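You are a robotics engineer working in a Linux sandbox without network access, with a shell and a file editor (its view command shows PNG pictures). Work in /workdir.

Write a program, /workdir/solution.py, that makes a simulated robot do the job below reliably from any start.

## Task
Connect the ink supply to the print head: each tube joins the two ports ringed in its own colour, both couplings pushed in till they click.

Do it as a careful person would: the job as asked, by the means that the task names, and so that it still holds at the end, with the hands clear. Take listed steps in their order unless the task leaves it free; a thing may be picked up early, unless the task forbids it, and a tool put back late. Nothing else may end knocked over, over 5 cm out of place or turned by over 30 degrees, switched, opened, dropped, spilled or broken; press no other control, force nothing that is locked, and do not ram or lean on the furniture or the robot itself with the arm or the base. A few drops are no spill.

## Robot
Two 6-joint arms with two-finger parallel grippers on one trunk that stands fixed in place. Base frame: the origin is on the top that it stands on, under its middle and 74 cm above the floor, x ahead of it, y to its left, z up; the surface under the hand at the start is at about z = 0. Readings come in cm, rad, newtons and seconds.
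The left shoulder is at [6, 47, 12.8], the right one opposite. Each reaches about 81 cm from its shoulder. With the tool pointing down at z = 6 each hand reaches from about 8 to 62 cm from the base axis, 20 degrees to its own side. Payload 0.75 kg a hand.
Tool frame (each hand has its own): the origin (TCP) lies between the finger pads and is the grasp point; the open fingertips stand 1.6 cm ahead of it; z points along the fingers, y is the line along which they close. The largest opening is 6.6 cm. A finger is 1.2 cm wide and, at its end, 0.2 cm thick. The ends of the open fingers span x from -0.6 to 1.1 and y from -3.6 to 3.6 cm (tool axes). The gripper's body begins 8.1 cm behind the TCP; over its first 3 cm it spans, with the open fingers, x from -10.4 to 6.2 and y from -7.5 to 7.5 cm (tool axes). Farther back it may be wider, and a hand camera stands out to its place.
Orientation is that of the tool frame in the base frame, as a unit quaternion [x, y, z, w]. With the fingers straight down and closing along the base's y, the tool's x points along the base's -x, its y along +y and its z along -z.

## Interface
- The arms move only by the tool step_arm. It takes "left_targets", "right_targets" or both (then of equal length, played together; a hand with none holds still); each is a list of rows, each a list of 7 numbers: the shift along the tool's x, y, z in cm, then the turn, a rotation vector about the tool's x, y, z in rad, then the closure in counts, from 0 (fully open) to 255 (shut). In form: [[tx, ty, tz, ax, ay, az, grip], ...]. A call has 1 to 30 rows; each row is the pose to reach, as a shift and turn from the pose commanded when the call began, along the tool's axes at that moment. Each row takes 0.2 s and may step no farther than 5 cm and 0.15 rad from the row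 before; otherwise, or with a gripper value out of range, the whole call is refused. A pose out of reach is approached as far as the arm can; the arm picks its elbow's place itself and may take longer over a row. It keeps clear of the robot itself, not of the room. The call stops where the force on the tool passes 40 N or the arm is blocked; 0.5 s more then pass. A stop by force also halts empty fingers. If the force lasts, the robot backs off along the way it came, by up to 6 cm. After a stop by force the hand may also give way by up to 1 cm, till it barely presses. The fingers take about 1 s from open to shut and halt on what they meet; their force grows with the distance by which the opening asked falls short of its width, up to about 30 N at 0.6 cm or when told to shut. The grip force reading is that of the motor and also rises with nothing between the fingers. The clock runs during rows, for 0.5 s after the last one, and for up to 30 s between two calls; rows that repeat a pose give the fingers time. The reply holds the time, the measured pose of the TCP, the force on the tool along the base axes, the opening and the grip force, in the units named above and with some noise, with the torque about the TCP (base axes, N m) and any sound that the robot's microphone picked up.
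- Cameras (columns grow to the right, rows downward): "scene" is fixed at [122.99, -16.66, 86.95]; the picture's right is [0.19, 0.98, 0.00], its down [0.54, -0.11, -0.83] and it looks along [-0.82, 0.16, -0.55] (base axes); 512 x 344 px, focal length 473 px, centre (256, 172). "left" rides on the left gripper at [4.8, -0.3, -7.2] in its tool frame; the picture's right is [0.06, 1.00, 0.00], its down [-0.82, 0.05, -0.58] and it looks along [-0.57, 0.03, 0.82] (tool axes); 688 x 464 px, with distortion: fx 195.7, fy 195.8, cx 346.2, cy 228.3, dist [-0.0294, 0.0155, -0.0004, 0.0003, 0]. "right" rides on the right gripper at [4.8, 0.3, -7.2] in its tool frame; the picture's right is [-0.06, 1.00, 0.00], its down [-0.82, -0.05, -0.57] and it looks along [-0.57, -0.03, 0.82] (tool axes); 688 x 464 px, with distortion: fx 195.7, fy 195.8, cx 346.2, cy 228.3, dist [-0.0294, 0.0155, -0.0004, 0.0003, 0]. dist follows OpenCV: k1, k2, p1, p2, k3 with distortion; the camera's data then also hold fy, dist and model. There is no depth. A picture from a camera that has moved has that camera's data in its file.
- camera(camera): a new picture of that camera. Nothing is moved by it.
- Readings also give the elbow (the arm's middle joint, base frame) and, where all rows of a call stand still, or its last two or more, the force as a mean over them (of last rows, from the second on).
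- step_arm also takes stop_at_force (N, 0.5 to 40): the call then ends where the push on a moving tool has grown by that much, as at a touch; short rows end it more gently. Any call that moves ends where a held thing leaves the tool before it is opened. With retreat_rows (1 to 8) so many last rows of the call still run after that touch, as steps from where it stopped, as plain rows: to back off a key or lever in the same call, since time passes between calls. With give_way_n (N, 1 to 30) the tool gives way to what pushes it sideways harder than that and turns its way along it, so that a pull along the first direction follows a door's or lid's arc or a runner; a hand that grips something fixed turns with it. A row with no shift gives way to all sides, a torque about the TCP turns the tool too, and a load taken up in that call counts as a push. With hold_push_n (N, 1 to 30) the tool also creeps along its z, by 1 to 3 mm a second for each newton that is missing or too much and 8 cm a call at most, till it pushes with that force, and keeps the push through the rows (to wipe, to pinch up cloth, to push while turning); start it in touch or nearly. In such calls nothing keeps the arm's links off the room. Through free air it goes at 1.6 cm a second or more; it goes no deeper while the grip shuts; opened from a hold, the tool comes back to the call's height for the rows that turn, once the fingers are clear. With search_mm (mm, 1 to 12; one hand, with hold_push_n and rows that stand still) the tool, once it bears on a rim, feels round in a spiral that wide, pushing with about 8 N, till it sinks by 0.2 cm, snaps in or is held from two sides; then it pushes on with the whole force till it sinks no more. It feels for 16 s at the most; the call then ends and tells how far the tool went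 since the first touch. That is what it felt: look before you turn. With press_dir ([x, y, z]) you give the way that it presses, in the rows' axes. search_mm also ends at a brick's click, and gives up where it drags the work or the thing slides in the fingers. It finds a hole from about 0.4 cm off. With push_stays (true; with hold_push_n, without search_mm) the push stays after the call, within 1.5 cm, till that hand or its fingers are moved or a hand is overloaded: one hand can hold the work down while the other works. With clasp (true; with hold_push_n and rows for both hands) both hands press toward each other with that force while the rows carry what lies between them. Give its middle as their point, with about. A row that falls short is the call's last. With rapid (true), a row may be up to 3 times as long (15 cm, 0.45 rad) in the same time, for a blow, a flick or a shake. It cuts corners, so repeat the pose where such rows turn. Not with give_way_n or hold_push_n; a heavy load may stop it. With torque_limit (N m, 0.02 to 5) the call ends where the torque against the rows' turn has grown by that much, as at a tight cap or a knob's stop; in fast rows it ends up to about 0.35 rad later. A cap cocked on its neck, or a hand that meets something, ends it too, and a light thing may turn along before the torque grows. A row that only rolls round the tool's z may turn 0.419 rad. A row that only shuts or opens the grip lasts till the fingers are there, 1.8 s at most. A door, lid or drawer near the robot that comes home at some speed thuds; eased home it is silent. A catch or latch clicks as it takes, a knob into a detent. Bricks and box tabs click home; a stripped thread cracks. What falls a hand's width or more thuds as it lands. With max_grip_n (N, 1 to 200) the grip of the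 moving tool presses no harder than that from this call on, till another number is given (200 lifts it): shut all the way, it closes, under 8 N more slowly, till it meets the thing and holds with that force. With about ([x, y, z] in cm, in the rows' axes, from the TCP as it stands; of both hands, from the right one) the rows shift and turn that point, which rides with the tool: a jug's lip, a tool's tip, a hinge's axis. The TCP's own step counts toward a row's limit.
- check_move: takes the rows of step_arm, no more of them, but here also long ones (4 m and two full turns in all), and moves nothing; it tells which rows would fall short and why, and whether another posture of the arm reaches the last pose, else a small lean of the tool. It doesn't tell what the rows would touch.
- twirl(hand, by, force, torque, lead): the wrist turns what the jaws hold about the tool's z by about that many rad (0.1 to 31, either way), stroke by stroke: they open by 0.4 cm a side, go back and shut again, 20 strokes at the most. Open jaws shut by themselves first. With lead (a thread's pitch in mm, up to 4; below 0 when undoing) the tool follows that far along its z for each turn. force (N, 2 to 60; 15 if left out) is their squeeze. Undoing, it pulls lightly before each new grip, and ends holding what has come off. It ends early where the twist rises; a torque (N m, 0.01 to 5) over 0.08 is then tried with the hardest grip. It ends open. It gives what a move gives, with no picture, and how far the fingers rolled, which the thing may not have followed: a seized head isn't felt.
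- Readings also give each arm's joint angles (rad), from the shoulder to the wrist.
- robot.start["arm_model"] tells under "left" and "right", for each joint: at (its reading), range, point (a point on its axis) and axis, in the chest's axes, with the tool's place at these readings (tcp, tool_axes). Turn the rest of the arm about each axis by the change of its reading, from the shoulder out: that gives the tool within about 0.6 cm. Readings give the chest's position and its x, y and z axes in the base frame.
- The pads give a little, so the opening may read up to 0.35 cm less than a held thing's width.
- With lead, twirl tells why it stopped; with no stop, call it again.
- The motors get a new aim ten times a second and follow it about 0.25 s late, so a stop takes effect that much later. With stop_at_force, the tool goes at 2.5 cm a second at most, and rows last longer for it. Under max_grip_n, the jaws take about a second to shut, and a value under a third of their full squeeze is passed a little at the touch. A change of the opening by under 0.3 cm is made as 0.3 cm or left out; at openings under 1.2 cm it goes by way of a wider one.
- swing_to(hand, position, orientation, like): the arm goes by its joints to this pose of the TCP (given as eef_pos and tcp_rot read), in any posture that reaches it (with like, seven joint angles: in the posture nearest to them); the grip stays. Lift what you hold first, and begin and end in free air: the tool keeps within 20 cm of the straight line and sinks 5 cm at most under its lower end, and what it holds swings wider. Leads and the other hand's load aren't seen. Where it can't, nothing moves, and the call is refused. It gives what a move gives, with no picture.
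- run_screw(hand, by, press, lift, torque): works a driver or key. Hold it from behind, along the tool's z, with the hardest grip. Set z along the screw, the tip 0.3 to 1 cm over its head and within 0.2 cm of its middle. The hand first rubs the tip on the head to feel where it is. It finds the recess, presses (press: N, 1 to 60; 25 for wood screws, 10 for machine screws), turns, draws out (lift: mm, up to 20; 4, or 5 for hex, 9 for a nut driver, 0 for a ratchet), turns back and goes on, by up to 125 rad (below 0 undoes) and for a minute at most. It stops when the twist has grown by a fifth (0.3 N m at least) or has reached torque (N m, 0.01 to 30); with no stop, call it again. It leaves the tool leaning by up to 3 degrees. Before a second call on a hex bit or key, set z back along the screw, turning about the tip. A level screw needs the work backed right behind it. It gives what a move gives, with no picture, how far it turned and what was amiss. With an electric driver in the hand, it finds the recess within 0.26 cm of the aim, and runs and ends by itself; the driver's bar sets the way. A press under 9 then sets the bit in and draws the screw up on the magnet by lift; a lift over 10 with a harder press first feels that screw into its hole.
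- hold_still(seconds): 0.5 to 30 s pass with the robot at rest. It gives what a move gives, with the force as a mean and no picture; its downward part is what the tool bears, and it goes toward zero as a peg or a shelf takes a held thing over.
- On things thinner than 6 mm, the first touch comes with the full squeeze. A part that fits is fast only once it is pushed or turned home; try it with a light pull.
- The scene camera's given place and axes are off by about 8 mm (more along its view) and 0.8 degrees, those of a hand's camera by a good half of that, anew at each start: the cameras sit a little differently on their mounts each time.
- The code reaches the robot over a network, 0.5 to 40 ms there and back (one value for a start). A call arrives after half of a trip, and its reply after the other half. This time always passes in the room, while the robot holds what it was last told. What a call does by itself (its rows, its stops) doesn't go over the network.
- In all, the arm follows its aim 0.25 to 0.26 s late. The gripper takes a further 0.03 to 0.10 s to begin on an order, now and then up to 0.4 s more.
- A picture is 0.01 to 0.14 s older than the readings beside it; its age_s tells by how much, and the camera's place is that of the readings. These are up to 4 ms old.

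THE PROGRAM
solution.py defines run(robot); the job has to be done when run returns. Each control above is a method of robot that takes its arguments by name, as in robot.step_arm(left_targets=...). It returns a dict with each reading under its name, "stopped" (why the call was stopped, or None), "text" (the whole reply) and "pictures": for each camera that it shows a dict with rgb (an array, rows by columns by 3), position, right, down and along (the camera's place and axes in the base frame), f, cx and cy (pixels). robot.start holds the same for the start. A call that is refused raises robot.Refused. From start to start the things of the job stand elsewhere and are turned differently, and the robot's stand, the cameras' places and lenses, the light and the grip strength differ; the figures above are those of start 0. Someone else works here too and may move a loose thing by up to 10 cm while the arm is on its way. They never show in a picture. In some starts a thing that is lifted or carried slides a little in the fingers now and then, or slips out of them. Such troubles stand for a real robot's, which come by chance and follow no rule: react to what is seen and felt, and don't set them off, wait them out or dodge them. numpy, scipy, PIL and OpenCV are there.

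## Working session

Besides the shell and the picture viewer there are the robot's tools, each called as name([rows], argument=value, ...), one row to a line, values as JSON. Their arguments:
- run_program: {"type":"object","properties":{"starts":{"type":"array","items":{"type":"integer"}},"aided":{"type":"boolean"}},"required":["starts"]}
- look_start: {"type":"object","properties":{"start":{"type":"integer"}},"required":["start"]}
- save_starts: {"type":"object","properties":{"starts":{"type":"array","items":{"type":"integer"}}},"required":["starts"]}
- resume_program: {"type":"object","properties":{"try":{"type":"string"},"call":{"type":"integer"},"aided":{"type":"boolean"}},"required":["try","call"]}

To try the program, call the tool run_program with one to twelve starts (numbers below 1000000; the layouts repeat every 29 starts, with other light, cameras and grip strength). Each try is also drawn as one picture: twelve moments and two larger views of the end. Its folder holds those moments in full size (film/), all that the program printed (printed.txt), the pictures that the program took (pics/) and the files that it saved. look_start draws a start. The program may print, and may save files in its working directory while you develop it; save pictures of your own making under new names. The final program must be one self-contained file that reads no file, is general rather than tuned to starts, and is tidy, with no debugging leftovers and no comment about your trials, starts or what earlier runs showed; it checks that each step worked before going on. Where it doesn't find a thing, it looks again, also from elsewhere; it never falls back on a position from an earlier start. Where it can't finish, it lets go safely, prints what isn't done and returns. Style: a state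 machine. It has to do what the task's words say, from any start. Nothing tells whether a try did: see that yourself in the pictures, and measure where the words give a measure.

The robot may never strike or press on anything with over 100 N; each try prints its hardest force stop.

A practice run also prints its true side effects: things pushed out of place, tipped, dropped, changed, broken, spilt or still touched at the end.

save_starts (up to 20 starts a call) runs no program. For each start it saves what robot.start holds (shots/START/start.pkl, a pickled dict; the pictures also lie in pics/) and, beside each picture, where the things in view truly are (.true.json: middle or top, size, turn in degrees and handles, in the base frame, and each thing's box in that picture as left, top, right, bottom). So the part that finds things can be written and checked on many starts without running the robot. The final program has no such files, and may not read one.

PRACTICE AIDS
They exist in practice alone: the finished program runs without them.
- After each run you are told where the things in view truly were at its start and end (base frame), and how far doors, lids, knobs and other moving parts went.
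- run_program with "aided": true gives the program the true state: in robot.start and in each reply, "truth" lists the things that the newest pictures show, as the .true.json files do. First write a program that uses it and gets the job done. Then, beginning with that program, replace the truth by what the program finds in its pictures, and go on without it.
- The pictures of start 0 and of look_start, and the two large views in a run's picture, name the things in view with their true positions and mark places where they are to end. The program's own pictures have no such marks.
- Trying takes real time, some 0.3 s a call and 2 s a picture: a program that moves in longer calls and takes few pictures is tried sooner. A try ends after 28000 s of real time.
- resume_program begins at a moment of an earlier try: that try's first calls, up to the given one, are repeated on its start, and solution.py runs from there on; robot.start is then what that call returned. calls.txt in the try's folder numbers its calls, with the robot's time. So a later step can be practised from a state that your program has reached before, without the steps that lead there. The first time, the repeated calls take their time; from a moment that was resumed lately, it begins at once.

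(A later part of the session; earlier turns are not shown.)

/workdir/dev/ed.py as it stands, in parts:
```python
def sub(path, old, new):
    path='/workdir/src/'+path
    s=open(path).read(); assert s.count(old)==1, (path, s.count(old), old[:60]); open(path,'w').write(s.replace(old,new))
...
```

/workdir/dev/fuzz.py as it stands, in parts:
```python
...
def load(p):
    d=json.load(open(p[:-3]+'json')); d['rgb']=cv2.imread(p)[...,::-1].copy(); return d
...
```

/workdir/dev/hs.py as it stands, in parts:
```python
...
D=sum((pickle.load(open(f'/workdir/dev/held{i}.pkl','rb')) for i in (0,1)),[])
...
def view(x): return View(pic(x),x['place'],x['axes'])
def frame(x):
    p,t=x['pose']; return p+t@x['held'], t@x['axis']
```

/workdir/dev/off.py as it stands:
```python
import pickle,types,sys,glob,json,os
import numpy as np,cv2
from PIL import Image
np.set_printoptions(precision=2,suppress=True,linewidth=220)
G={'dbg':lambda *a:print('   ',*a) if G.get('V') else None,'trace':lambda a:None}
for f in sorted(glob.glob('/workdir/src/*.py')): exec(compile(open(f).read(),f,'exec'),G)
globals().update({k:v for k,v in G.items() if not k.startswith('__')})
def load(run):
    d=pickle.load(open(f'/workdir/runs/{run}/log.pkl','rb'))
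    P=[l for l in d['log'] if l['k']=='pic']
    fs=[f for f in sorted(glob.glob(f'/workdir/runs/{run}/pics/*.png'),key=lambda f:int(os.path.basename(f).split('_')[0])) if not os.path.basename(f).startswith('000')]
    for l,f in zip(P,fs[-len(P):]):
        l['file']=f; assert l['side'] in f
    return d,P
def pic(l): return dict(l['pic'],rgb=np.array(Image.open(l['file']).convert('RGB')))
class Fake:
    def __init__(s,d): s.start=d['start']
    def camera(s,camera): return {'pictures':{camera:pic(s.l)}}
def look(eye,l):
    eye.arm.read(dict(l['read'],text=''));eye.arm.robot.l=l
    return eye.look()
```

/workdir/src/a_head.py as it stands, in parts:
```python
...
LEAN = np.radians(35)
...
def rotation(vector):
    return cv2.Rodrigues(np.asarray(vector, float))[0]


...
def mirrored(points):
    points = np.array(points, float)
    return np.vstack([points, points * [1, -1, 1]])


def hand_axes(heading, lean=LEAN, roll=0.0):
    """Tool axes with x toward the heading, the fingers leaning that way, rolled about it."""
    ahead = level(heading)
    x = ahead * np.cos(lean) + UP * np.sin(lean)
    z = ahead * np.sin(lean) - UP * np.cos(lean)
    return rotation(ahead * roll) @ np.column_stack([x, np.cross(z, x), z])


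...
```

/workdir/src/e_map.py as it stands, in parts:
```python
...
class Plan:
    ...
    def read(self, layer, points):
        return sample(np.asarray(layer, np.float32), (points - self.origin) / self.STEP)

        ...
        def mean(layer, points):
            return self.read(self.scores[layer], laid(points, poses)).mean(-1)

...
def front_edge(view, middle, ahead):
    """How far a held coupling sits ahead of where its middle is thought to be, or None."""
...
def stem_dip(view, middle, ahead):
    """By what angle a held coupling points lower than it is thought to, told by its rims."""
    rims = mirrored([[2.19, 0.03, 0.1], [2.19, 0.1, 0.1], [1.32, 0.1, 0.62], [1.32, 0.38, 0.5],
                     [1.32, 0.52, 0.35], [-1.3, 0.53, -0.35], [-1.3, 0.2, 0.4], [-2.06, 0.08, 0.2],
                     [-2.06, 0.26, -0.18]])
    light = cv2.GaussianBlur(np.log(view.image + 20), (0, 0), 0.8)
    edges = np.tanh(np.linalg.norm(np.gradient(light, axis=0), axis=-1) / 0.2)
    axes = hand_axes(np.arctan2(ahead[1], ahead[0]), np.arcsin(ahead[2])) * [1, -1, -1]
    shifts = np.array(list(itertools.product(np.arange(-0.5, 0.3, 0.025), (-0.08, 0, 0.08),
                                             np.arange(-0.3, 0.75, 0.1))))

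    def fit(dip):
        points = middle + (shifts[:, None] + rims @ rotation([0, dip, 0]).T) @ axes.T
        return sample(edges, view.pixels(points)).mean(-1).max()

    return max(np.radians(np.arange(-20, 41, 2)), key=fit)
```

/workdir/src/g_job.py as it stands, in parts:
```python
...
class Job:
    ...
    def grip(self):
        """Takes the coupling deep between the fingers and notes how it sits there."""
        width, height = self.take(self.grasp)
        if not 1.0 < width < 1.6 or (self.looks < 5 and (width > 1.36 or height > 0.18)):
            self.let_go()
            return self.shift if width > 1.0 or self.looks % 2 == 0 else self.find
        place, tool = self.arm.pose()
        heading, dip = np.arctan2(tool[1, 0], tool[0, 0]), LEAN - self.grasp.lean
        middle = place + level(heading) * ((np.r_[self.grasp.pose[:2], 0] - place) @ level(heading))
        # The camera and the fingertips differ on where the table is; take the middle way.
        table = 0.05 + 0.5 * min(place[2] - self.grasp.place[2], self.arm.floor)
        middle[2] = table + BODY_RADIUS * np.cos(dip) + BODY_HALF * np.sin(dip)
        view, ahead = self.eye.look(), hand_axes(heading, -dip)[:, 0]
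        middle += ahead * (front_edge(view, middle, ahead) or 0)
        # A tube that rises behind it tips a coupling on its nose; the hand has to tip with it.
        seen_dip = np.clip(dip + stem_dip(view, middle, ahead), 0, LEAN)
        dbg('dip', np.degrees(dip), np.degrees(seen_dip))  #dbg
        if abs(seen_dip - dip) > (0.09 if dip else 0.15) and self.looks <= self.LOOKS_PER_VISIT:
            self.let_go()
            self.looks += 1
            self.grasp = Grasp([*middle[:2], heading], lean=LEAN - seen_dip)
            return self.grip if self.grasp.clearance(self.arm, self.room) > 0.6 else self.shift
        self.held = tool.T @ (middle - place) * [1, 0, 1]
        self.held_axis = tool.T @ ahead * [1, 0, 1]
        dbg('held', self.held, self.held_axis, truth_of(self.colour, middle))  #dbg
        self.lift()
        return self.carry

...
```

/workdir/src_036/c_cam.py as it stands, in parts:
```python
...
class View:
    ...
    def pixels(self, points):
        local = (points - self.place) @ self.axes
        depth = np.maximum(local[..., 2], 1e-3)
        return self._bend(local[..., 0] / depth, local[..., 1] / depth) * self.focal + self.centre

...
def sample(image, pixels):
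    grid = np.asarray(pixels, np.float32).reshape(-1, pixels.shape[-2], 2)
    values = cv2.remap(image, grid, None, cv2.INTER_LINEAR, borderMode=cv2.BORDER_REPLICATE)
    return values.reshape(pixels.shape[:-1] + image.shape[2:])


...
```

```bash
cd /workdir && cat dev/hs.py; echo ----; cat /tmp/f.py; echo ----; cat /tmp/g.py; echo ----; cat dev/x_7022.py; cat build.sh; ls runs | tail -20; nproc
```

```text
import sys; sys.path.insert(0,'/workdir/dev')
from off import *
D=sum((pickle.load(open(f'/workdir/dev/held{i}.pkl','rb')) for i in (0,1)),[])
D.sort(key=lambda x:(x['run'],x['n']))
def view(x): return View(pic(x),x['place'],x['axes'])
def frame(x):
    p,t=x['pose']; return p+t@x['held'], t@x['axis']
----
exec(open('/workdir/dev/hs.py').read())
cv2.setNumThreads(1)
k=int(sys.argv[1]); R={}
for i,x in enumerate(D):
    if i%2==k and (x['phase']!='carry' or x['res']!=('release',1) or i%10<2):
        v=view(x); m,a=frame(x); m=m+a*(front_edge(v,m,a) or 0)
        R[i]=np.degrees(stem_dip(v,m,a))
pickle.dump(R,open(f'/tmp/seat{k}.pkl','wb'))
----
exec(open('/workdir/dev/hs.py').read())
import collections
R={}; [R.update(pickle.load(open(f'/tmp/seat{k}.pkl','rb'))) for k in (0,1)]
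for ph in('pick','carry','back_out'):
  for ok in (True,False):
    print(ph,ok,sorted(collections.Counter(int(round(R[i])) for i,x in enumerate(D) if i in R and x['phase']==ph and (x['res'][0]=='release')==ok).items()))
print([(x['run'],x['n'],x['colour'],R[i]) for i,x in enumerate(D) if x['phase']=='pick' and x['res'][0]=='release' and R[i]>7])
----

import base64, zlib, pickle
_C = pickle.loads(zlib.decompress(base64.b64decode(b'eJzt3XmQpVV5x/FpYMANF1zKqCEWGh1cKIgbMWg3YHI1IyoglrHUYZaGnjDMDDM9YQtqpVgk1TEYLybBJW6IsYy7JTEWPWqVJnEJJpZGS8WlQqnEiBoraoLmdt+esWeml/ue85zn95z3/X7+YJq+c9/znN/vucMUVA2vOOL6r95tzbwr+utm1u6e3rhruj/35d037rpww4U7tkxum//bI7ZNnjd84bCN0/2X9Nf1xr//0Qe9/hEfvr43/tVj1n507K3be2sW9Mbv+IM3fumT//uvvfHNdx195CV71/bG7/r3mx/984ccPXjXlRt/dudDr56cWbtr4/bzJ+ceNfe0vXfb8YxXH//K63oTC19Mzn139q573Pq0G64/rTf+45knfuwd73rx/Hf3n7Pvi/nvjr/5tr8/+XVnrRk84SuveNZ5l2+YXOm5Zz3/3Hdu+URvYuwvB3Pu/uIyP3cw5c4dW7dP75ty4sELJ0/0XjH8Yu/9nzBvcumXD5hwtZdP/PJfD9zQm5h42s63fukeT+tNnDz3w863DV8+5cXrfvLxP39xb+Kk+91x1bE3n9WbePqxN595x1W/MXz51PvMv96bOG7um8fePHjM9gdc9s3eu4cvT/xi/ucOXv754HsPuLw38eSNgx8v++bgkkdsvGTr7n13PCTd3uydi2P+7ltef/ENF5zZG//2o757yRfu+u8DL3Houw8saeV3z37rgue990eXf6A3/p2bfv32G77wuN7s5699yvpP3nTnwrtv/PbZ//O5Lw/efdyt/3Huqdf2Zjd9afeD/+95zxy+/MrXTH/0D1/2897sKwffetCdR/XGf/DLE575nZuOHdzxyN3btm6ZnL/ltUOTM4dPb97ZH6bzw4VIH3HyQnjHD6Je95NPTM7cfXrHjm0bNl4yuT+h2YWn9sYvv9sNh+35zd/rjV/zyOmzX/XjM4ZjXP6VM3/tc0dt2H/6YLDhPMM7Xn3nkX9280c+tf+7+583Obln8KnYev7U/Adt6qj5h935keM/denbP9Qb/6eLv3zORevfsOhT9sN7vuuie73/tb3xJ+974i9Ou/K2z500SPfOvztj4pEfePrk1N1jf76mjjn4k7V35U/W3pU/Wcu8/OjPzPlsb+9pU3MfoeMHH6anzn8Khi8/6ZJh6XufeObCGpx63LD9+ZefOrHw8HXrFt592o3zn7yFlx87eM+Z/zl4+bx5g+/8y/xHcXC9hy77oRpf/KGavePdt5/00zdd1xv/xtEPvWjPq45r9KFa5d3jXx98kE554/d749/b8vGfPuWDb+mN/9tzj77yjLHfWXj3ez783fv8bNfg3fd61kde+qTx3vhjnvytOx52+uOHL19xxewzX/7pvxh8qPZ9uvav69QjF32aph41TONhw1+l9q5748IvOCc9d5jG1Lp9n5+Fq/dmN//tY04857c29sYv+5tb/ugfP/jbwxO3XDb8FWr/52ff0cOXLxtOt9RAe/bM3Hvz1OTu6Yfv3LF76/TWHdvnP96zV+574r4vJo5f+JV1z6J/sh2547zzdk9O92cetH3PhTsvPWHD5h27Jk+4cM+26a0bd+3aeGl/5l4bdk1u3rF99/SuPZun+6/pz6yd/5n9maO2bxn+lNf016+5qn/62Kb+Nf2z+uvWj60/8qr+1Atm1m6ZvnTn5NxbDjvv5P61rxy+evjM2Cn95zznOb//y4H5v6xfM93fdO3pJ/7w48c/5dSrd84+86J3Pe4NL3367F+dvOaJT7jrFeP3vPd91z/kie8bf8NLHv+6t77q5bNP+dCPNnz+q6+d7Q/eNrP2wh17Bv+wmjpn6oVzU0y9aPEMc0897vav3fdrWz8zftzbX/Occ5/1lfHnbX7z2Icnvz37lVve8fnPnHTR+Iuu/d6j7nfLRbPPPvuzT3jc2AXj8089fNeOi5d45uHDZz74tC/fsueKj50w8epH9adP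eMDjJz587I+e/fBTrpufqDdx7+Fn4iVzv4XYuXX7BYPINm3buHnux4untk5P9meO2LRtz+CHtefvmpzc3p858tLJbdsGB05eM0j1vK2D3yLs2n3o6WfcOnbGew+7uj+1YeawTSctzvOPl8rztDW3HbEGAAAAAAAAAAAAAAAAAAAAAAAAAAAAAAAAAAAAAAAAAAAAAAAAAAAAAAAAAAAAAAAAAAAAAAAAAAAAAAAAAAAAAAAAAAAAAAAAAAAAAAAAAAAAAAAAAAAAAAAAAAAAAAAAAAAAAAAAAAAAAAAAAAAAAAAAAAAAAAAAAAAAAAAAAAAAAAAAAAAAAAAAAAAAAAAAAAAAAAAAAAAAAAAAAAAAAAAAAAAAAAAAAAAAAAAAAAAAAAAAAAAABxkbG1OPAIxibB/1IMAqxg6gngZYwdgh1BMBSzp0VVlYxLTcrrKviGalXWVhEcmqu6reVz4uWDDSror3VT8BIhh5V7XbEmIISDVaVe2qBBkDKs13VbopYQaBv8RdFa5JpFngKWNXo+0rK9tymbsacF/Z2LYy2NWQ+8rKto/Rrup2I+hYMGe4qsLNCDsYDJnvauh9ZWNrVmRXg+8rK1unYruqWoj4EyJNoS0Vb0MVQ6KhEusZYxUqGRMjs1/MSHtQ0ahYlfFKxluCuqbFCgxXMe4C1DcxlmC1hOHbr3JoLGKyfNU0X+3gWCPbVWXtFY/ebQbF1Vh63dNr6UKxaS1Dwbs5XV13A3/KbKz6ymN5I9n9dZfwIg7J4HgbVnnKMxBepCzbmBLCKjFAskIhK4JQXqUM44BSQnMYoRGP2P2yUN7GnH08jZNzHWEUvg04pCG9kK0S8YwcoerwVbSxEOmdDBWKp2ZtLUR7LyPl4qlWixsRX81AyXQq1e5GxLfLVTidCrW/EfUNc5RPpzbqRiL8C8a4HMKpi7oQr0rUt0zkE05F1IU4VqK+aAq3cGqhLsS1EvVVm3MMpwrqPuZ07sINuGZTAXUfc7p451F5ZxOcuo55Hb32SPyzCU1dx1BnL746QTSBqdtY0OnLr0wTTVTqNvbp+v2Xp0omJHUZ+5HBcoTJxKMuYz9SWI40mWjUZexHDssRJxOKuotfUScRKIqDqIMJRF3FYuosRk0j9/0VBhNGoYSTqLMwQzClWCebRR2GMYKxZ5epBXUaBRCSKfs4c6jTKKR4WnNftza9xQolmUydRzklE1vmmwcfrbq6oVIpplLnUZQ63PrTVQd4CHUghanj/ZWxKn8DoU7tUOpEilMHvJg6i4Ha/1+shWIJRZ3xfuog6l/XABF6UKe8QB1Dw3WNEttiZXKJR53zHHUGLVhXfYZu1EnLo248gTqwJRWJJqZuB639P9yYKRFNWB0OOmECZVrLKpFNYB0NOmUAXVQrKZFOZF3MOW0AVVKrKJBPbJ2LOe18TUyrKxBQdJ1KOfV8QUgjsU8ovg6lnHq8f0Qjso+oBl0JOfl454AaMM+oDp3IOPl013SaMQ+pEu2POON0x3Cask6pGm2POOdwv2yaM46pIm1OOOtsr2CSGAdVk/YGnHe2Ty6pGt0kLYCowuVrfa/Mt4fU7CppCYQVLV/bO+W+P6SGl0nLIKxg8ZreKPsBITW9TGIKUcWK1/I6+U+Iqel1EnOIKlS6hpcxeERMje+TmkRQodI1u4nFM2JqfqPULIKKFK7V5AUeGUXClZLTiClSuDaTFj9AKeFOyXnEFCdbm9kiJmEn6VLpkUQUJ1uTaeLlYCrpWsmZhBQlWZNBwsVgLO1e6alEFCNZyaHFU7CWeK+MXAKKkKzizOIZ2Eu9WUYyAcmTFRzpEEEJqVfLySYedbD+J5YPoIzku+WkE482WPcDHe5fSPrlsvKJRhqs93ke1y8l43pZCUWjDNb5OI/bl5Nzv7yQYhHm6nycw+ULyrxfXk6RyHL1Pc3h6kWZ3DAvrhiaZrZm5XcUOTj/sFIT+DG8YmZsYqrLqCo0HMCT+SUz09MRDS+r0G4AT4UumZmhgvjPD/Ju0Ox8X0VvmRtlJ4gKNDreXfl75ibadpL6bE4X8LpndrDtJWjP4mwNx5tmh9tWgvbyj1bxvGp2vC3l3l3uwUK+l81OuJ28q8s7V8r3svkRt5Moy5Rj1aoLuZU0UaY0qFZdyO2kSDKhvwB872sQczsJckzpT8/3whY5t5N7jgntReB7ZYOcW8s5xublxeB7ZYuk28o3xYTyQvC9s0XSreUZYvPqgvC9tUXU7eUYYuPmovC9tUXULeaWYePi4vC8t0XUreaVYcqiBOF5b5OsW80pw6RNicHx4iZRt5xLiomrEoLf1Q2C7gCPHJOXJQKvq+fH3A3lk0zflQicLp8bcncUTzJvX9RcLp+dcZcUjjJ/ZaQ8rp+dcbeUjdJmbWQcrp+fcccU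jdJsc0SK398g464pmKXl6kiUDiA/4g4ql6Xx9vgrnIBBxF1UKssCC+StaAQGEXdToSRLLZGjkhkYJNxVZZIsuUhOCmZgEHB3lUiy8Cr5KJaCQcBdViBJh20qr1AKBvH6CDupeZROC1VYmRgM4vUReFTrKP12qqQiOeQ/1EnoWW2z9FyqkgoEYZCuj+DDmo7nu1XlFEgi/5E+4g9rOJ33XpVinkT+A71UNm4W/8UqxTiL/Mf5qW3eDJLVKsI2i/yneapu4FSi3SrBNA2Dh6EA3XrZM0wj/1EoQrhe5uziMHgSSpDulzWzPAwehCK0C2bNKBCDx6AI9YIZs0nE4CkoQ71gxtRxoiz1fllT54my1PtlTZ0nylLvlzl1oChJvV321ImiJPV22VMnioLUy1WCOlOUo96tEtSZohj1ahWhDhXFqFerDHWqKEW9WWWoU0Uh6sUqRB0rClEvVinqXFGEeq2KUQeLItRrVYw6WBShXqty1MmiAPVSFaSOFgWol6ogdbSwp96pktTZwp56p4pShwtr6o0qS50urKk3qix1urCm3qjC1PHClnqfSlPnC1vqfSpNnS9MqdepPHXCsKTepvLUCcOQepkcqCOGIfUyeVBnDDPqVXKhDhlm1KvkQh0yrKg3yYk6ZthQ75EXdc6wod4jL+qcYUK9Rn7UScOAeokcqaOGAfUSOVJHjXzqHXKlDhu51BvkS502MqkXyJs6b2RRr487deDIod4eAXXkSKfeHQV15kimXh0NdepIpF4cEXXsSKPeGxl18Eih3hohdfRoTr0zUurw0ZB6YcTU8aMJ9bYEoK4AI1AvSSTqLrA69Y6Eoi4Dq1FvSDDqOrAy9X6Eoy4EK1KvRzzqRrAC9XKEpC4Fy1KvRlDqWrA09V7EpW4GS1FvRXDqenAg9T5Ep+4HB1CvQ3jqgnAA9TrEp24Ii6iXoQLqirCIehlqoO4I+6lXoQrqkrCfehWqoC4J+6g3oRLqmjCk3oNaqHvCkHoPqqEuCnPUW1APdVOYo96CiqirAuvahLorsK9NqLsC69qIuq3OUy9AZdR1dZ56AWqj7qvj1PVXR11Yx6nrr4+6sU5Tl18hdWVdpu6+RurOukzdfZXUpXWXuvk6qVvrLnXzlVLX1lXq3mul7q2j1LXXS91cN6lbr5e6uU5Sl14xdXWdpC69ZuruOkhdedXU5XWQuvK6qdvrHHXhlVPX1zXqvmun7q9r1H1XT11gt6jbrp+6wW5Rt90C6gq7RN11G6g77JIYuas2zYguONRHva3sKwphX9E2LCzqx76iHVhYAAAAAAAAAAAAAAAAAAAAAAAAAAAAAAAAAAAAQOT6kxf+ZLv+dH/Tnpm1u7aePzXdv6K/buqsqXOmXrh+zVX9qRdd0z+rv2792PojB3+z6drTT3zZhltvfPyaLbMnf/3G295x6s7ZVz3ixme/808um/3UP191xduve/34JQ98z5P+4fRzZ1+/9/SPfXXv28bnnj11/vLPe+r3Tr3fa0952exVt299/9nnfmP2vjvWX3fxf3169qZj7v2+P333lvE3PfaC2x57+6XjX5zd9LafPnDX8HnbD33e4cPnPfibP/jB1C1HnzjxjBvXP/L+Lzhx70+ff8/ffehlV86/rzdxzPDCLxnc8eKZIzZt2zPZnzli59btF/Rnjrx0ctu2HRf3py6ZWXv+rsnJ7f3Ja/pTVxxy0hm3jp3x3sOu7k9dee1pa247IuVPuAQAAAAAAAAAAAAAAAAAAAAAAAAAAAAAAAAAAAAAAAAAAAAAAAAAAAAAAAAAAAAAAAAAAAAAAAAAAAAAAAAAAAAAAAAAAAAAAAAAAAAAAAAAAAAAAAAAAAAAAAAAAAAAAAAAAAAAAAAAAAAAAAAAAAAAAAAAAAAAAAAAAAAAAAAAAAAAAAAAAAAAAAAAAAAAAAAAAAAAAAAAAAAAAAAAAAAAAAAAAAAAAAAAAAAAAAAAAAAAAACAFY0NqGcARjS2n3oSYFVjB1HPA6zg4HVlaRHY0uvKziKmFfaVpUU4q+0rS4tIRtpXlhaDVVEPsKbJurK0nRak/ab7GmRsuIrTfNK+xhgdTiK1nr6vEaZHccEqz9vXCDdAOeHaNljXCNdAARGbNttX/VVgKmbJtvsqvw5shC3Yfl/lV0KmyOWW2Vf9vZAoeLEF91V+NzQVvtOyyxrgghhdBXWW3NIwl8QI6qiy2HqGuylWUE+LZfYy7n1xiKoKtN/G8FfGItWVZ7yH1dwb6d3XOLMZ5eU7rdLK7DYvnTSATqq3L5uNs6BMoVOqbspg0Swpo+iE6jsyuIA1bSAt1oZ6bO5gTZtJO7WkG6trFOAcgt9x/qpspfRNivC7esGTtGrpQ3CbMnyua3lKHJG7CHGhUorf0ibOUMLVEPNO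xRS9WpF0lQI0UEKJa5VU6j4eWfuxTDxWSIVuVlaBWwiiLyU/jMghlbtdVdQ1WGl9SEUvWA91DSY6kVHhS1ZC3UK+rmRU/p41ULeQqzsZedw0PnULWboVkc9tg1OXkK5zEbldODJ1CYk6GZHnpaNSd5Ciqwn53jsmdQfNdTgh76sHpK6goW4nJLh9NOoKmiAgSQKhqBsYGQGtYV+D1bEsAlogDCIGdQGjIKD9pFFEoC5gVeSzmDgNPXUBK1OnEy8fdR5q6vxXoI5mnjqEg6nzUFPnvyx1MEPqFA6lTkRMHf/S1Knspw7iUOpExNTxL0WdySLqKA6lTkRMHf8h1IEcQB3GUtSZaKnTP5A6jYOp81iKOhOtYhke+HqlRdikY0wdihS5rcBsxUypU5EirxWYr5oNdSxKBLWCQvuWSx2LEiGtoODOZVHnIkQ8yyu9dsnUwQiRzfIcNi9Rwl3s45GwTaVdvLavuZTLmMcjYRlJ2zguYFNJtzEPSMAsjvbx3cBmEu9jHZE/oyzayHsHm0i9j3VG7iyCaCn/LWwg+UbGIXnLD6GtJGs4uvQ7GefkKzeB9tKs4cgyLmWbk6+867eZbBNHlHMr26Q81T5/MbpFHFHWvUyj8lTz7EVJd3EkeRczDQty0lUcSe7NLNOCmHIRR5R9N8O4IKZcxFHlX84wMCgJt7CB/OsZRgZbjboRLmED6VnkPwJlNWtGt4ONpKdh8AwU1LAW2QY2k5GHxUNQSjvX1Whh2dhomlaiWr/GsjKxeQ7MNe5DtH3N5aVi9CDYau+65q2Z4aNgp3kVmt1LkZuM3bNgI6UJxeYlyg/H7GEwkFSDYO9SGcRj9zTkSipBsHbpDAIyfByypFXgvnM5TCKyfCCSJebvvXJ5TEIyfSLSpIbvvHCZbGIyfiaaS03ed93y2QRV5tEYWXLiPltmxyqqwoeEFeKiGadb71NxZmk5nRbF/GVi3C7jdJMVcmWXl+DkkoYDVnCjnMMTq1OyS0w6Qy6DJDXXyDrc4tbOLDOLMs9oA1vX5TL5kjdJPtw2AB+WqUWcrfyURYZtdqW8d1fFNLe4E5YeUrqu7Guwq1cwo8mIiRfKfX9VjLOLO2bw8dKvk/2AqpjHF3XQ0MNl3Cb/CXUxDzDopIFHy7qMwSOqUiDCkLNGnSvzKiYPqUqJFAPOGnSszEvYPaka5cIMNWzMqXLnN35cDQonGmXaiDNlj17imeE55Bpg2oAjZU9d6rmxeaWrHTfeRNnzln16XGYZR/4tbLyJskd1OCIks6AjL2y0efKH9DonHrO8A/93g2jzZM/nelgsNol7JRFtME1m/icGkh25axTB5tKElXEq++qbRbCxJDklHlo6CydZt3dPI9ZUmpDSTi2dhZus6zvHEWwoyTBpGRTPwk3e/V3jiDaUYpbEDEpH4SgvAcdAws0kmCQ1g9JROMqMwCuRNowkONIpCk+ZGfhEEm+i5jP5n+iVhKvMEDwyiTdRwlTuB/ol4Ss3huKhhBsoaSz3A/2S8JUbQ+FUos2TOpj3eX5BOMvNoWwuwcZJnsz7PMcgvOUGUTCXYONkzOZ8nGcQ3rKTKBZMrGmyhnM+zjMId9lRlEkm1DC54/me5pmDQHYYJaIJNUzufL6nueYgkB2GfTaRZjGY0PUw3xwU8uMwDifQKDYzOh7lHINCfh6m6QQaxWpKx6OcY1DIz8MynjiTGI7pd5JzDBIGiVjlE2YQ60H9TvJMQSM/EauAwgxiP6nbQZ4piBhkYpGQ+RiR9jV1ltApiBhkYhCR/RRB/n1WzjSRQ5AxCCU/I/shSlXlOU7YEKQMUskMyX6ClClKj+p5VtkQtCxiyUqpwADNh3AY1fWwgiGoWeSSnpL96QlDOA3qfV4r11X7C2yBwxvP4Deg98FGGQRjkUxaUAVObjqC72zO5+dmEJNFMklBFTi46QjeY7kOkR5BbBbZNI+qwKkNJ/AeqclcjkdVxyKbxlmVOLTRAK7TNB3M76QKmYTTMKwiZzY432mK1Mm8zqmTRTqN0ipxYJPzRZs62mhW043ef21M4mkQV5HzRjve4+jVuRSStgtVMMln1LyKHDbC6T7njsahjtydiMwkoBEDK3LWiqc7ndhI+TrMliMik4RGSqzISUse7nVSotJlFNqUGGwiWj2yMufUqXAZBbclAJuMVousyCnVKlpF2XWRswlpldDKHFKvklUU3xgxm5RWSq3MCXUrV4TT2sgYxbR8amUOqF2pHvwWR8Qop+VyK/T4+hXqwXd5FIyCWjq4Qg9vhSItCBbImVVSSwVX6NktUaIFyQr5sorqkOQKPbg97DvQbZEfq6zQnHUHyj1yYxUWmjNuQLtITszSQnOmDYgXyYtVXEhgWYB6kZxYxYUk/HagKbPAoKReIzfqoGFC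vUZu1EHDhHqN/KiThgX1FvlRJw0D6iXypM4a+dQ75EmdNfKpd8iVOmzkUm+QL3XayKXeIGfquJFJvUDO1HEjj3p/vKnzRh71/rhTB44s6vVxpw4cOdTbI6COHBnUyyOgjhwZ1MujoM4c6dS7o6DOHMnUq6OhTh2p1JujoU4dqdSbI6KOHWnUe6Oizh1p1Hujos4dadR7I6MOHknUa6OjTh4J1EsjpI4eCdRLo6TOHo2pV0ZKHT4aU6+Mljp9NKXeGC11+mhIvTBq6vzRjHpf5NQFoBH1uuipG0AD6mUJQF0BGlAvSwTqDjAy9arEoG4Bo1JvShDqGjAa9Z5Eoe4Bo1HvSRjqIjAK9ZYEoq4Cq1PvSCjqMrAq9YrEom4Dq1AvSDTqPrAy9X6Eoy4EK1FvR0DqSrA89W6EpC4Fy1FvRlDqWrA09V6EpS4GS1KvRVzqZrAE9VKEpi4HB1NvRHDqenAg9T7Ep24Ii6iXoQ7qljCk3oN6qJvCGOuaQt1Zd6mbr5O6ta5S914tdXGdoy68cur6OkddeO3U/XWNuu/qqQvsFnXb9VM32C3qtltAXWGXqLtuA3WHXaLuuhXUJXaHuumWUNfYGeqi20LdY1eoe24LdY8doa65PdRNdoO65RZRV9kF6o7bRN1lF6g7bhV1me2nbrhd1G22n7rhllHX2XrqgttG3WfLqettHXWhLaeut33Ujbaautw2UnfaZupu20jdaYupq20ndavtpW62pdS1tpa62JZS19pW6l5bS11sS6lrbS11se2kbrXF1NW2krrUNlN320bqTttM3W0LqSttN3W77aNutOXU9baNus+2U/fbNuo+W09dcLuo2+wAdcWtoi6zA9QVt4m6y05Ql9wi6iq7Qd1ya6iL7Ah1za2hLrIr1D23hbrHzlAX3Q7qFrtD3XQ7qFvsEHXVbaDusFPUZbeAusJOUZddP3WDHaOuu3rqArtG3Xfl1PV1jrrwyqnr6x5141VTl9dB6sqrpi6vi9Sd10zdXSepS6+XurmOUtdeLXVxHaWuvVbq3jpLXXyl1LV1lqbu649aOL4/3d+0Z88J/w9fzzGi')))
def run(robot):
    robot.start.update(_C['start'])
    job = Job(robot)
    for side in SIDES:
        c = _C[side]; arm = job.arms[side]; arm.offset = c['offset']; eye = job.eyes[side] = Eye(arm)
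        eye.mount, eye.fingers = c['mount'], c['fingers']; eye.row = job.room.rows[side] = Row(*c['row'])
        job.edges[side] = 47.0; arm.aim = arm.ease_off(); arm.floor = FLOOR
    job.side = 'left'; job.order = list(COLOURS)
    job.room.home = set(itertools.product(SIDES, COLOURS)) - {('left', 'black')}
    job.begin = job.choose; job.check_ports = job.finish
    job.run()
FLOOR = -0.22
#!/bin/bash
# build.sh dev [limit] | final
cd /workdir
if [ "$1" = final ]; then cat src/*.py | grep -v '#dbg$' > solution.py
else cat src/*.py $3 dev/hook.py | sed "s/^LIMIT=.*/LIMIT=${2:-1500}/" > solution.py; fi
python3 -m py_compile solution.py && wc -l solution.py
034_start7010
034_start7011
035_start7006
036_start7012
036_start7013
036_start7014
036_start7015
036_start7016
036_start7017
036_start7018
036_start7019
036_start7020
036_start7021
036_start7022
036_start7023
037_start7022
038_start7022
039_start7022
040_start7022
041_start7022
2
```

```bash
cd /workdir && cat > /tmp/f2.py <<'EOF'
exec(open('/workdir/dev/hs.py').read())
cv2.setNumThreads(1)
def dip2(view, middle, ahead, lo, hi, tip=2.19):
    rims = mirrored([[tip, 0.03, 0.1], [tip, 0.1, 0.1], [1.32, 0.1, 0.62], [1.32, 0.38, 0.5],
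                     [1.32, 0.52, 0.35], [-1.3, 0.53, -0.35], [-1.3, 0.2, 0.4], [-2.06, 0.08, 0.2],
                     [-2.06, 0.26, -0.18]])
    light = cv2.GaussianBlur(np.log(view.image + 20), (0, 0), 0.8)
    edges = np.tanh(np.linalg.norm(np.gradient(light, axis=0), axis=-1) / 0.2)
    axes = hand_axes(np.arctan2(ahead[1], ahead[0]), np.arcsin(ahead[2])) * [1, -1, -1]
    sl=np.arange(lo, hi, 0.025)
    shifts = np.array(list(itertools.product(sl, (-0.08, 0, 0.08), np.arange(-0.3, 0.75, 0.1))))
    out=[]
    for dip in np.radians(np.arange(-20, 41, 2)):
        points = middle + (shifts[:, None] + rims @ rotation([0, dip, 0]).T) @ axes.T
        out.append(sample(edges, view.pixels(points)).mean(-1).reshape(len(sl),-1).max(1))
    return np.array(out)
k=int(sys.argv[1]); R={}
for i,x in enumerate(D):
    if i%2==k and x['phase']=='pick':
        v=view(x); m,a=frame(x); e=front_edge(v,m,a); m=m+a*(e or 0)
        R[i]=(e,dip2(v,m,a,-1.2,1.2))
pickle.dump(R,open(f'/tmp/seatB{k}.pkl','wb'))
EOF
(time (python3 /tmp/f2.py 0 >/dev/null & python3 /tmp/f2.py 1 > /dev/null; wait)) 2>&1 | tail -5
cat > /tmp/g2.py <<'EOF'
exec(open('/workdir/dev/hs.py').read())
import collections
R={}; [R.update(pickle.load(open(f'/tmp/seatB{k}.pkl','rb'))) for k in (0,1)]
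sl=np.arange(-1.2,1.2,0.025); dips=np.arange(-20,41,2)
for lo,hi in ((-0.5,0.3),(-0.5,0.9),(-0.9,0.9),(-1.2,1.2)):
  m=(sl>=lo-1e-6)&(sl<hi-1e-6)
  for ok in (True,False):
    print((lo,hi),ok,sorted(collections.Counter(int(dips[R[i][1][:,m].max(1).argmax()]) for i in R if (D[i]['res'][0]=='release')==ok).items()))
print(np.percentile([sl[R[i][1].max(0).argmax()] for i in R],[0,1,5,50,95,99,100]))
EOF
python3 /tmp/g2.py
```

```text
real	0m54.985s
user	1m42.414s
sys	0m5.183s
(-0.5, 0.3) True [(-6, 1), (-4, 12), (-2, 93), (0, 196), (2, 305), (4, 140), (6, 27), (8, 2)]
(-0.5, 0.3) False [(-18, 1), (-2, 3), (0, 6), (2, 9), (4, 9), (6, 5), (10, 3), (12, 1), (16, 1), (18, 1), (22, 1)]
(-0.5, 0.9) True [(-6, 1), (-4, 12), (-2, 93), (0, 196), (2, 305), (4, 140), (6, 27), (8, 2)]
(-0.5, 0.9) False [(-2, 3), (0, 6), (2, 9), (4, 9), (6, 6), (10, 3), (12, 1), (16, 1), (18, 1), (22, 1)]
(-0.9, 0.9) True [(-6, 1), (-4, 12), (-2, 93), (0, 196), (2, 305), (4, 140), (6, 27), (8, 2)]
(-0.9, 0.9) False [(-2, 3), (0, 6), (2, 9), (4, 9), (6, 6), (10, 3), (12, 1), (16, 1), (18, 1), (22, 1)]
(-1.2, 1.2) True [(-6, 1), (-4, 12), (-2, 93), (0, 196), (2, 305), (4, 140), (6, 27), (8, 2)]
(-1.2, 1.2) False [(-2, 3), (0, 6), (2, 9), (4, 9), (6, 6), (10, 3), (12, 1), (16, 1), (18, 1), (22, 1)]
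[-0.3  -0.15 -0.15 -0.08  0.02  0.05  0.77]
```

```bash
cd /workdir && python3 - <<'EOF'
import sys; sys.path.insert(0,'dev')
from ed import *
sub('e_map.py','np.arange(-0.5, 0.3, 0.025)','np.arange(-0.9, 0.9, 0.025)')
sub('g_job.py','seen_dip = np.clip(dip + stem_dip(view, middle, ahead), 0, LEAN)','seen_dip = np.clip(dip + 1.2 * stem_dip(view, middle, ahead), 0, LEAN)')
sub('g_job.py','(0.09 if dip else 0.15)','(0.11 if dip else 0.18)')
EOF
./build.sh dev 1600 dev/x_7022.py
```

```text
1842 solution.py
```

resume_program(try="036_start7022", call=772, aided=true)

```text
start 7022: the program ran to its end; ended at 1073 s after 39 calls; force stops 0; side effects: none; picture: runs/042_start7022/film.png
truly, at the start (base frame, cm): yellow ink tube middle [41.7, 6.3, 0.3]; yellow coupling middle [42.9, -20.0, 0.7], turned -177.0 degrees; yellow coupling middle [40.6, 32.5, 0.7], turned 2.0 degrees; black ink tube middle [34.5, -13.6, 0.3]; black coupling middle [31.4, -39.2, 0.7], turned -176.0 degrees; black coupling middle [38.7, 12.1, 0.7], turned 3.0 degrees; green ink tube middle [34.0, 6.7, 0.5]; green coupling middle [37.5, -19.0, 0.7], turned -163.0 degrees; green coupling middle [34.4, 32.9, 0.7], turned 3.0 degrees; pink ink tube middle [31.2, -2.5, 0.4]; pink coupling middle [34.9, -28.2, 0.7], turned -170.0 degrees; pink coupling middle [30.5, 23.7, 0.7], turned 3.0 degrees; white ink tube middle [26.4, 12.1, 0.3]; white coupling middle [27.3, -14.1, 0.7], turned -9.0 degrees; white coupling middle [25.4, 38.4, 0.7], turned 2.0 degrees; blue ink tube middle [24.5, -6.5, 0.3]
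truly, at the end (base frame, cm): yellow ink tube middle [26.9, 5.1, 2.8]; yellow coupling middle [17.2, -14.2, 4.0], turned -88.0 degrees; yellow coupling middle [17.3, 24.4, 4.0], turned -96.0 degrees; black ink tube middle [26.7, -8.4, 2.4]; black coupling middle [17.2, -27.7, 4.0], turned 129.0 degrees; black coupling middle [17.3, 9.3, 4.0], turned -89.0 degrees; green ink tube middle [28.2, 5.7, 2.2]; green coupling middle [17.2, -5.3, 4.0], turned 91.0 degrees; green coupling middle [17.2, 20.7, 4.0], turned 90.0 degrees; pink ink tube middle [29.6, -6.4, 1.5]; pink coupling middle [17.2, -18.8, 4.0], turned 91.0 degrees; pink coupling middle [17.2, 5.5, 4.0], turned 72.0 degrees; white ink tube middle [29.8, 1.6, 1.6]; white coupling middle [17.2, -9.8, 4.0], turned -91.0 degrees; white coupling middle [17.2, 13.1, 4.0], turned -89.0 degrees; blue ink tube middle [25.5, -3.2, 1.7]
calls 39 sim 1072.9 real 94 cpu 1
```

```bash
cd /workdir && grep -E "STATE (grip|lay|rel|lost|shift|tug|back)|dip|held|spot" runs/042_start7022/notes.txt | cut -c1-220
```

```text
[6 1027] STATE grip left black
[11 1033] dip 0.00 26.40
[13 1035] STATE grip left black
[18 1041] dip 26.40 31.20
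[18 1041] held [0.47 0.   0.35] [0.83 0.   0.56] T [38.5, 13.5, 1.2] 63 [36.8 12.9  2.1]
[35 1067] STATE release left black
```

resume_program(try="036_start7022", call=939, aided=true)

```text
start 7022: the program ran to its end; ended at 1599 s after 239 calls; force stops 0; side effects: none; picture: runs/043_start7022/film.png
truly, at the start (base frame, cm): yellow ink tube middle [41.7, 6.3, 0.3]; yellow coupling middle [42.9, -20.0, 0.7], turned -177.0 degrees; yellow coupling middle [40.6, 32.5, 0.7], turned 2.0 degrees; black ink tube middle [34.5, -13.6, 0.3]; black coupling middle [31.4, -39.2, 0.7], turned -176.0 degrees; black coupling middle [38.7, 12.1, 0.7], turned 3.0 degrees; green ink tube middle [34.0, 6.7, 0.5]; green coupling middle [37.5, -19.0, 0.7], turned -163.0 degrees; green coupling middle [34.4, 32.9, 0.7], turned 3.0 degrees; pink ink tube middle [31.2, -2.5, 0.4]; pink coupling middle [34.9, -28.2, 0.7], turned -170.0 degrees; pink coupling middle [30.5, 23.7, 0.7], turned 3.0 degrees; white ink tube middle [26.4, 12.1, 0.3]; white coupling middle [27.3, -14.1, 0.7], turned -9.0 degrees; white coupling middle [25.4, 38.4, 0.7], turned 2.0 degrees; blue ink tube middle [24.5, -6.5, 0.3]
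truly, at the end (base frame, cm): yellow ink tube middle [26.9, 5.1, 2.9]; yellow coupling middle [17.2, -14.2, 4.0], turned -87.0 degrees; yellow coupling middle [17.3, 24.4, 4.0], turned -97.0 degrees; black ink tube middle [26.7, -9.1, 2.6]; black coupling middle [17.2, -27.7, 4.0], turned 166.0 degrees; black coupling middle [17.3, 9.3, 4.1], turned -92.0 degrees; green ink tube middle [28.2, 5.6, 2.3]; green coupling middle [17.2, -5.3, 4.0], turned 92.0 degrees; green coupling middle [17.2, 20.7, 4.0], turned 88.0 degrees; pink ink tube middle [29.6, -6.4, 1.6]; pink coupling middle [17.2, -18.8, 4.0], turned 92.0 degrees; pink coupling middle [17.2, 5.5, 4.0], turned 66.0 degrees; white ink tube middle [29.8, 1.4, 1.7]; white coupling middle [17.2, -9.8, 4.0], turned -91.0 degrees; white coupling middle [17.2, 13.1, 4.0], turned -89.0 degrees; blue ink tube middle [25.5, -3.2, 1.6]
calls 239 sim 1598.6 real 877 cpu 6
```

```bash
cd /workdir && grep -E "STATE (grip|lay|rel|lost|shift|tug|back)|dip|held|spot" runs/043_start7022/notes.txt | cut -c1-220
```

```text
[8 1295] STATE grip left black
[13 1300] dip 0.00 19.20
[15 1302] STATE grip left black
[21 1309] STATE shift left black
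[23 1311] spot [41.38  9.   -0.11] 2.24
[41 1339] STATE grip left black
[46 1345] dip 0.00 19.20
[48 1347] STATE grip left black
[53 1353] dip 19.20 21.60
[53 1353] held [0.07 0.   0.23] [0.82 0.   0.57] T [42.0, 9.4, 1.2] 62 [40.3  9.8  2.2]
[74 1381] STATE back_out left black
[78 1383] dip back 10.00
[110 1425] STATE back_out left black
[114 1427] dip back 4.00
[114 1427] STATE lay_back left black
[115 1429] spot [42.58  6.   -0.26] 2.42
[130 1459] STATE grip left black
[135 1464] dip 0.00 19.20
[137 1466] STATE grip left black
[142 1472] dip 19.20 26.40
[144 1475] STATE grip left black
[149 1480] dip 26.40 28.80
[149 1480] held [ 0.18 -0.    0.41] [ 0.81 -0.    0.58] T [43.4, 6.6, 1.2] 63 [41.7  7.1  2.1]
[167 1508] STATE back_out left black
[171 1510] dip back 10.00
[183 1525] STATE back_out left black
[187 1527] dip back 0.00
[187 1527] STATE lay_back left black
[188 1528] spot [40.58 10.   -0.01] 1.93
[201 1553] STATE grip left black
[206 1558] dip 0.00 21.60
[208 1560] STATE grip left black
[213 1566] dip 21.60 12.00
[215 1568] STATE grip left black
[220 1573] dip 12.00 14.40
[220 1573] held [ 0.1  -0.    0.64] [ 0.82 -0.    0.57] T [31.9, 16.0, 1.0] 75 [32.6 14.2  1.5]
[235 1593] STATE release left black
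```

```bash
cd /workdir && ./build.sh final && cp solution.py final_044.py && rm -rf src_044 && cp -r src src_044 && grep -c dbg solution.py; awk 'length>110' solution.py | wc -l; grep -nE "open\(|pickle|truth|import " solution.py; python3 -m pyflakes solution.py 2>&1 | head
```

```text
1751 solution.py
0
0
7:import collections
8:import itertools
10:import cv2
11:import numpy as np
12:from scipy import ndimage
python3.13: No module named pyflakes
```

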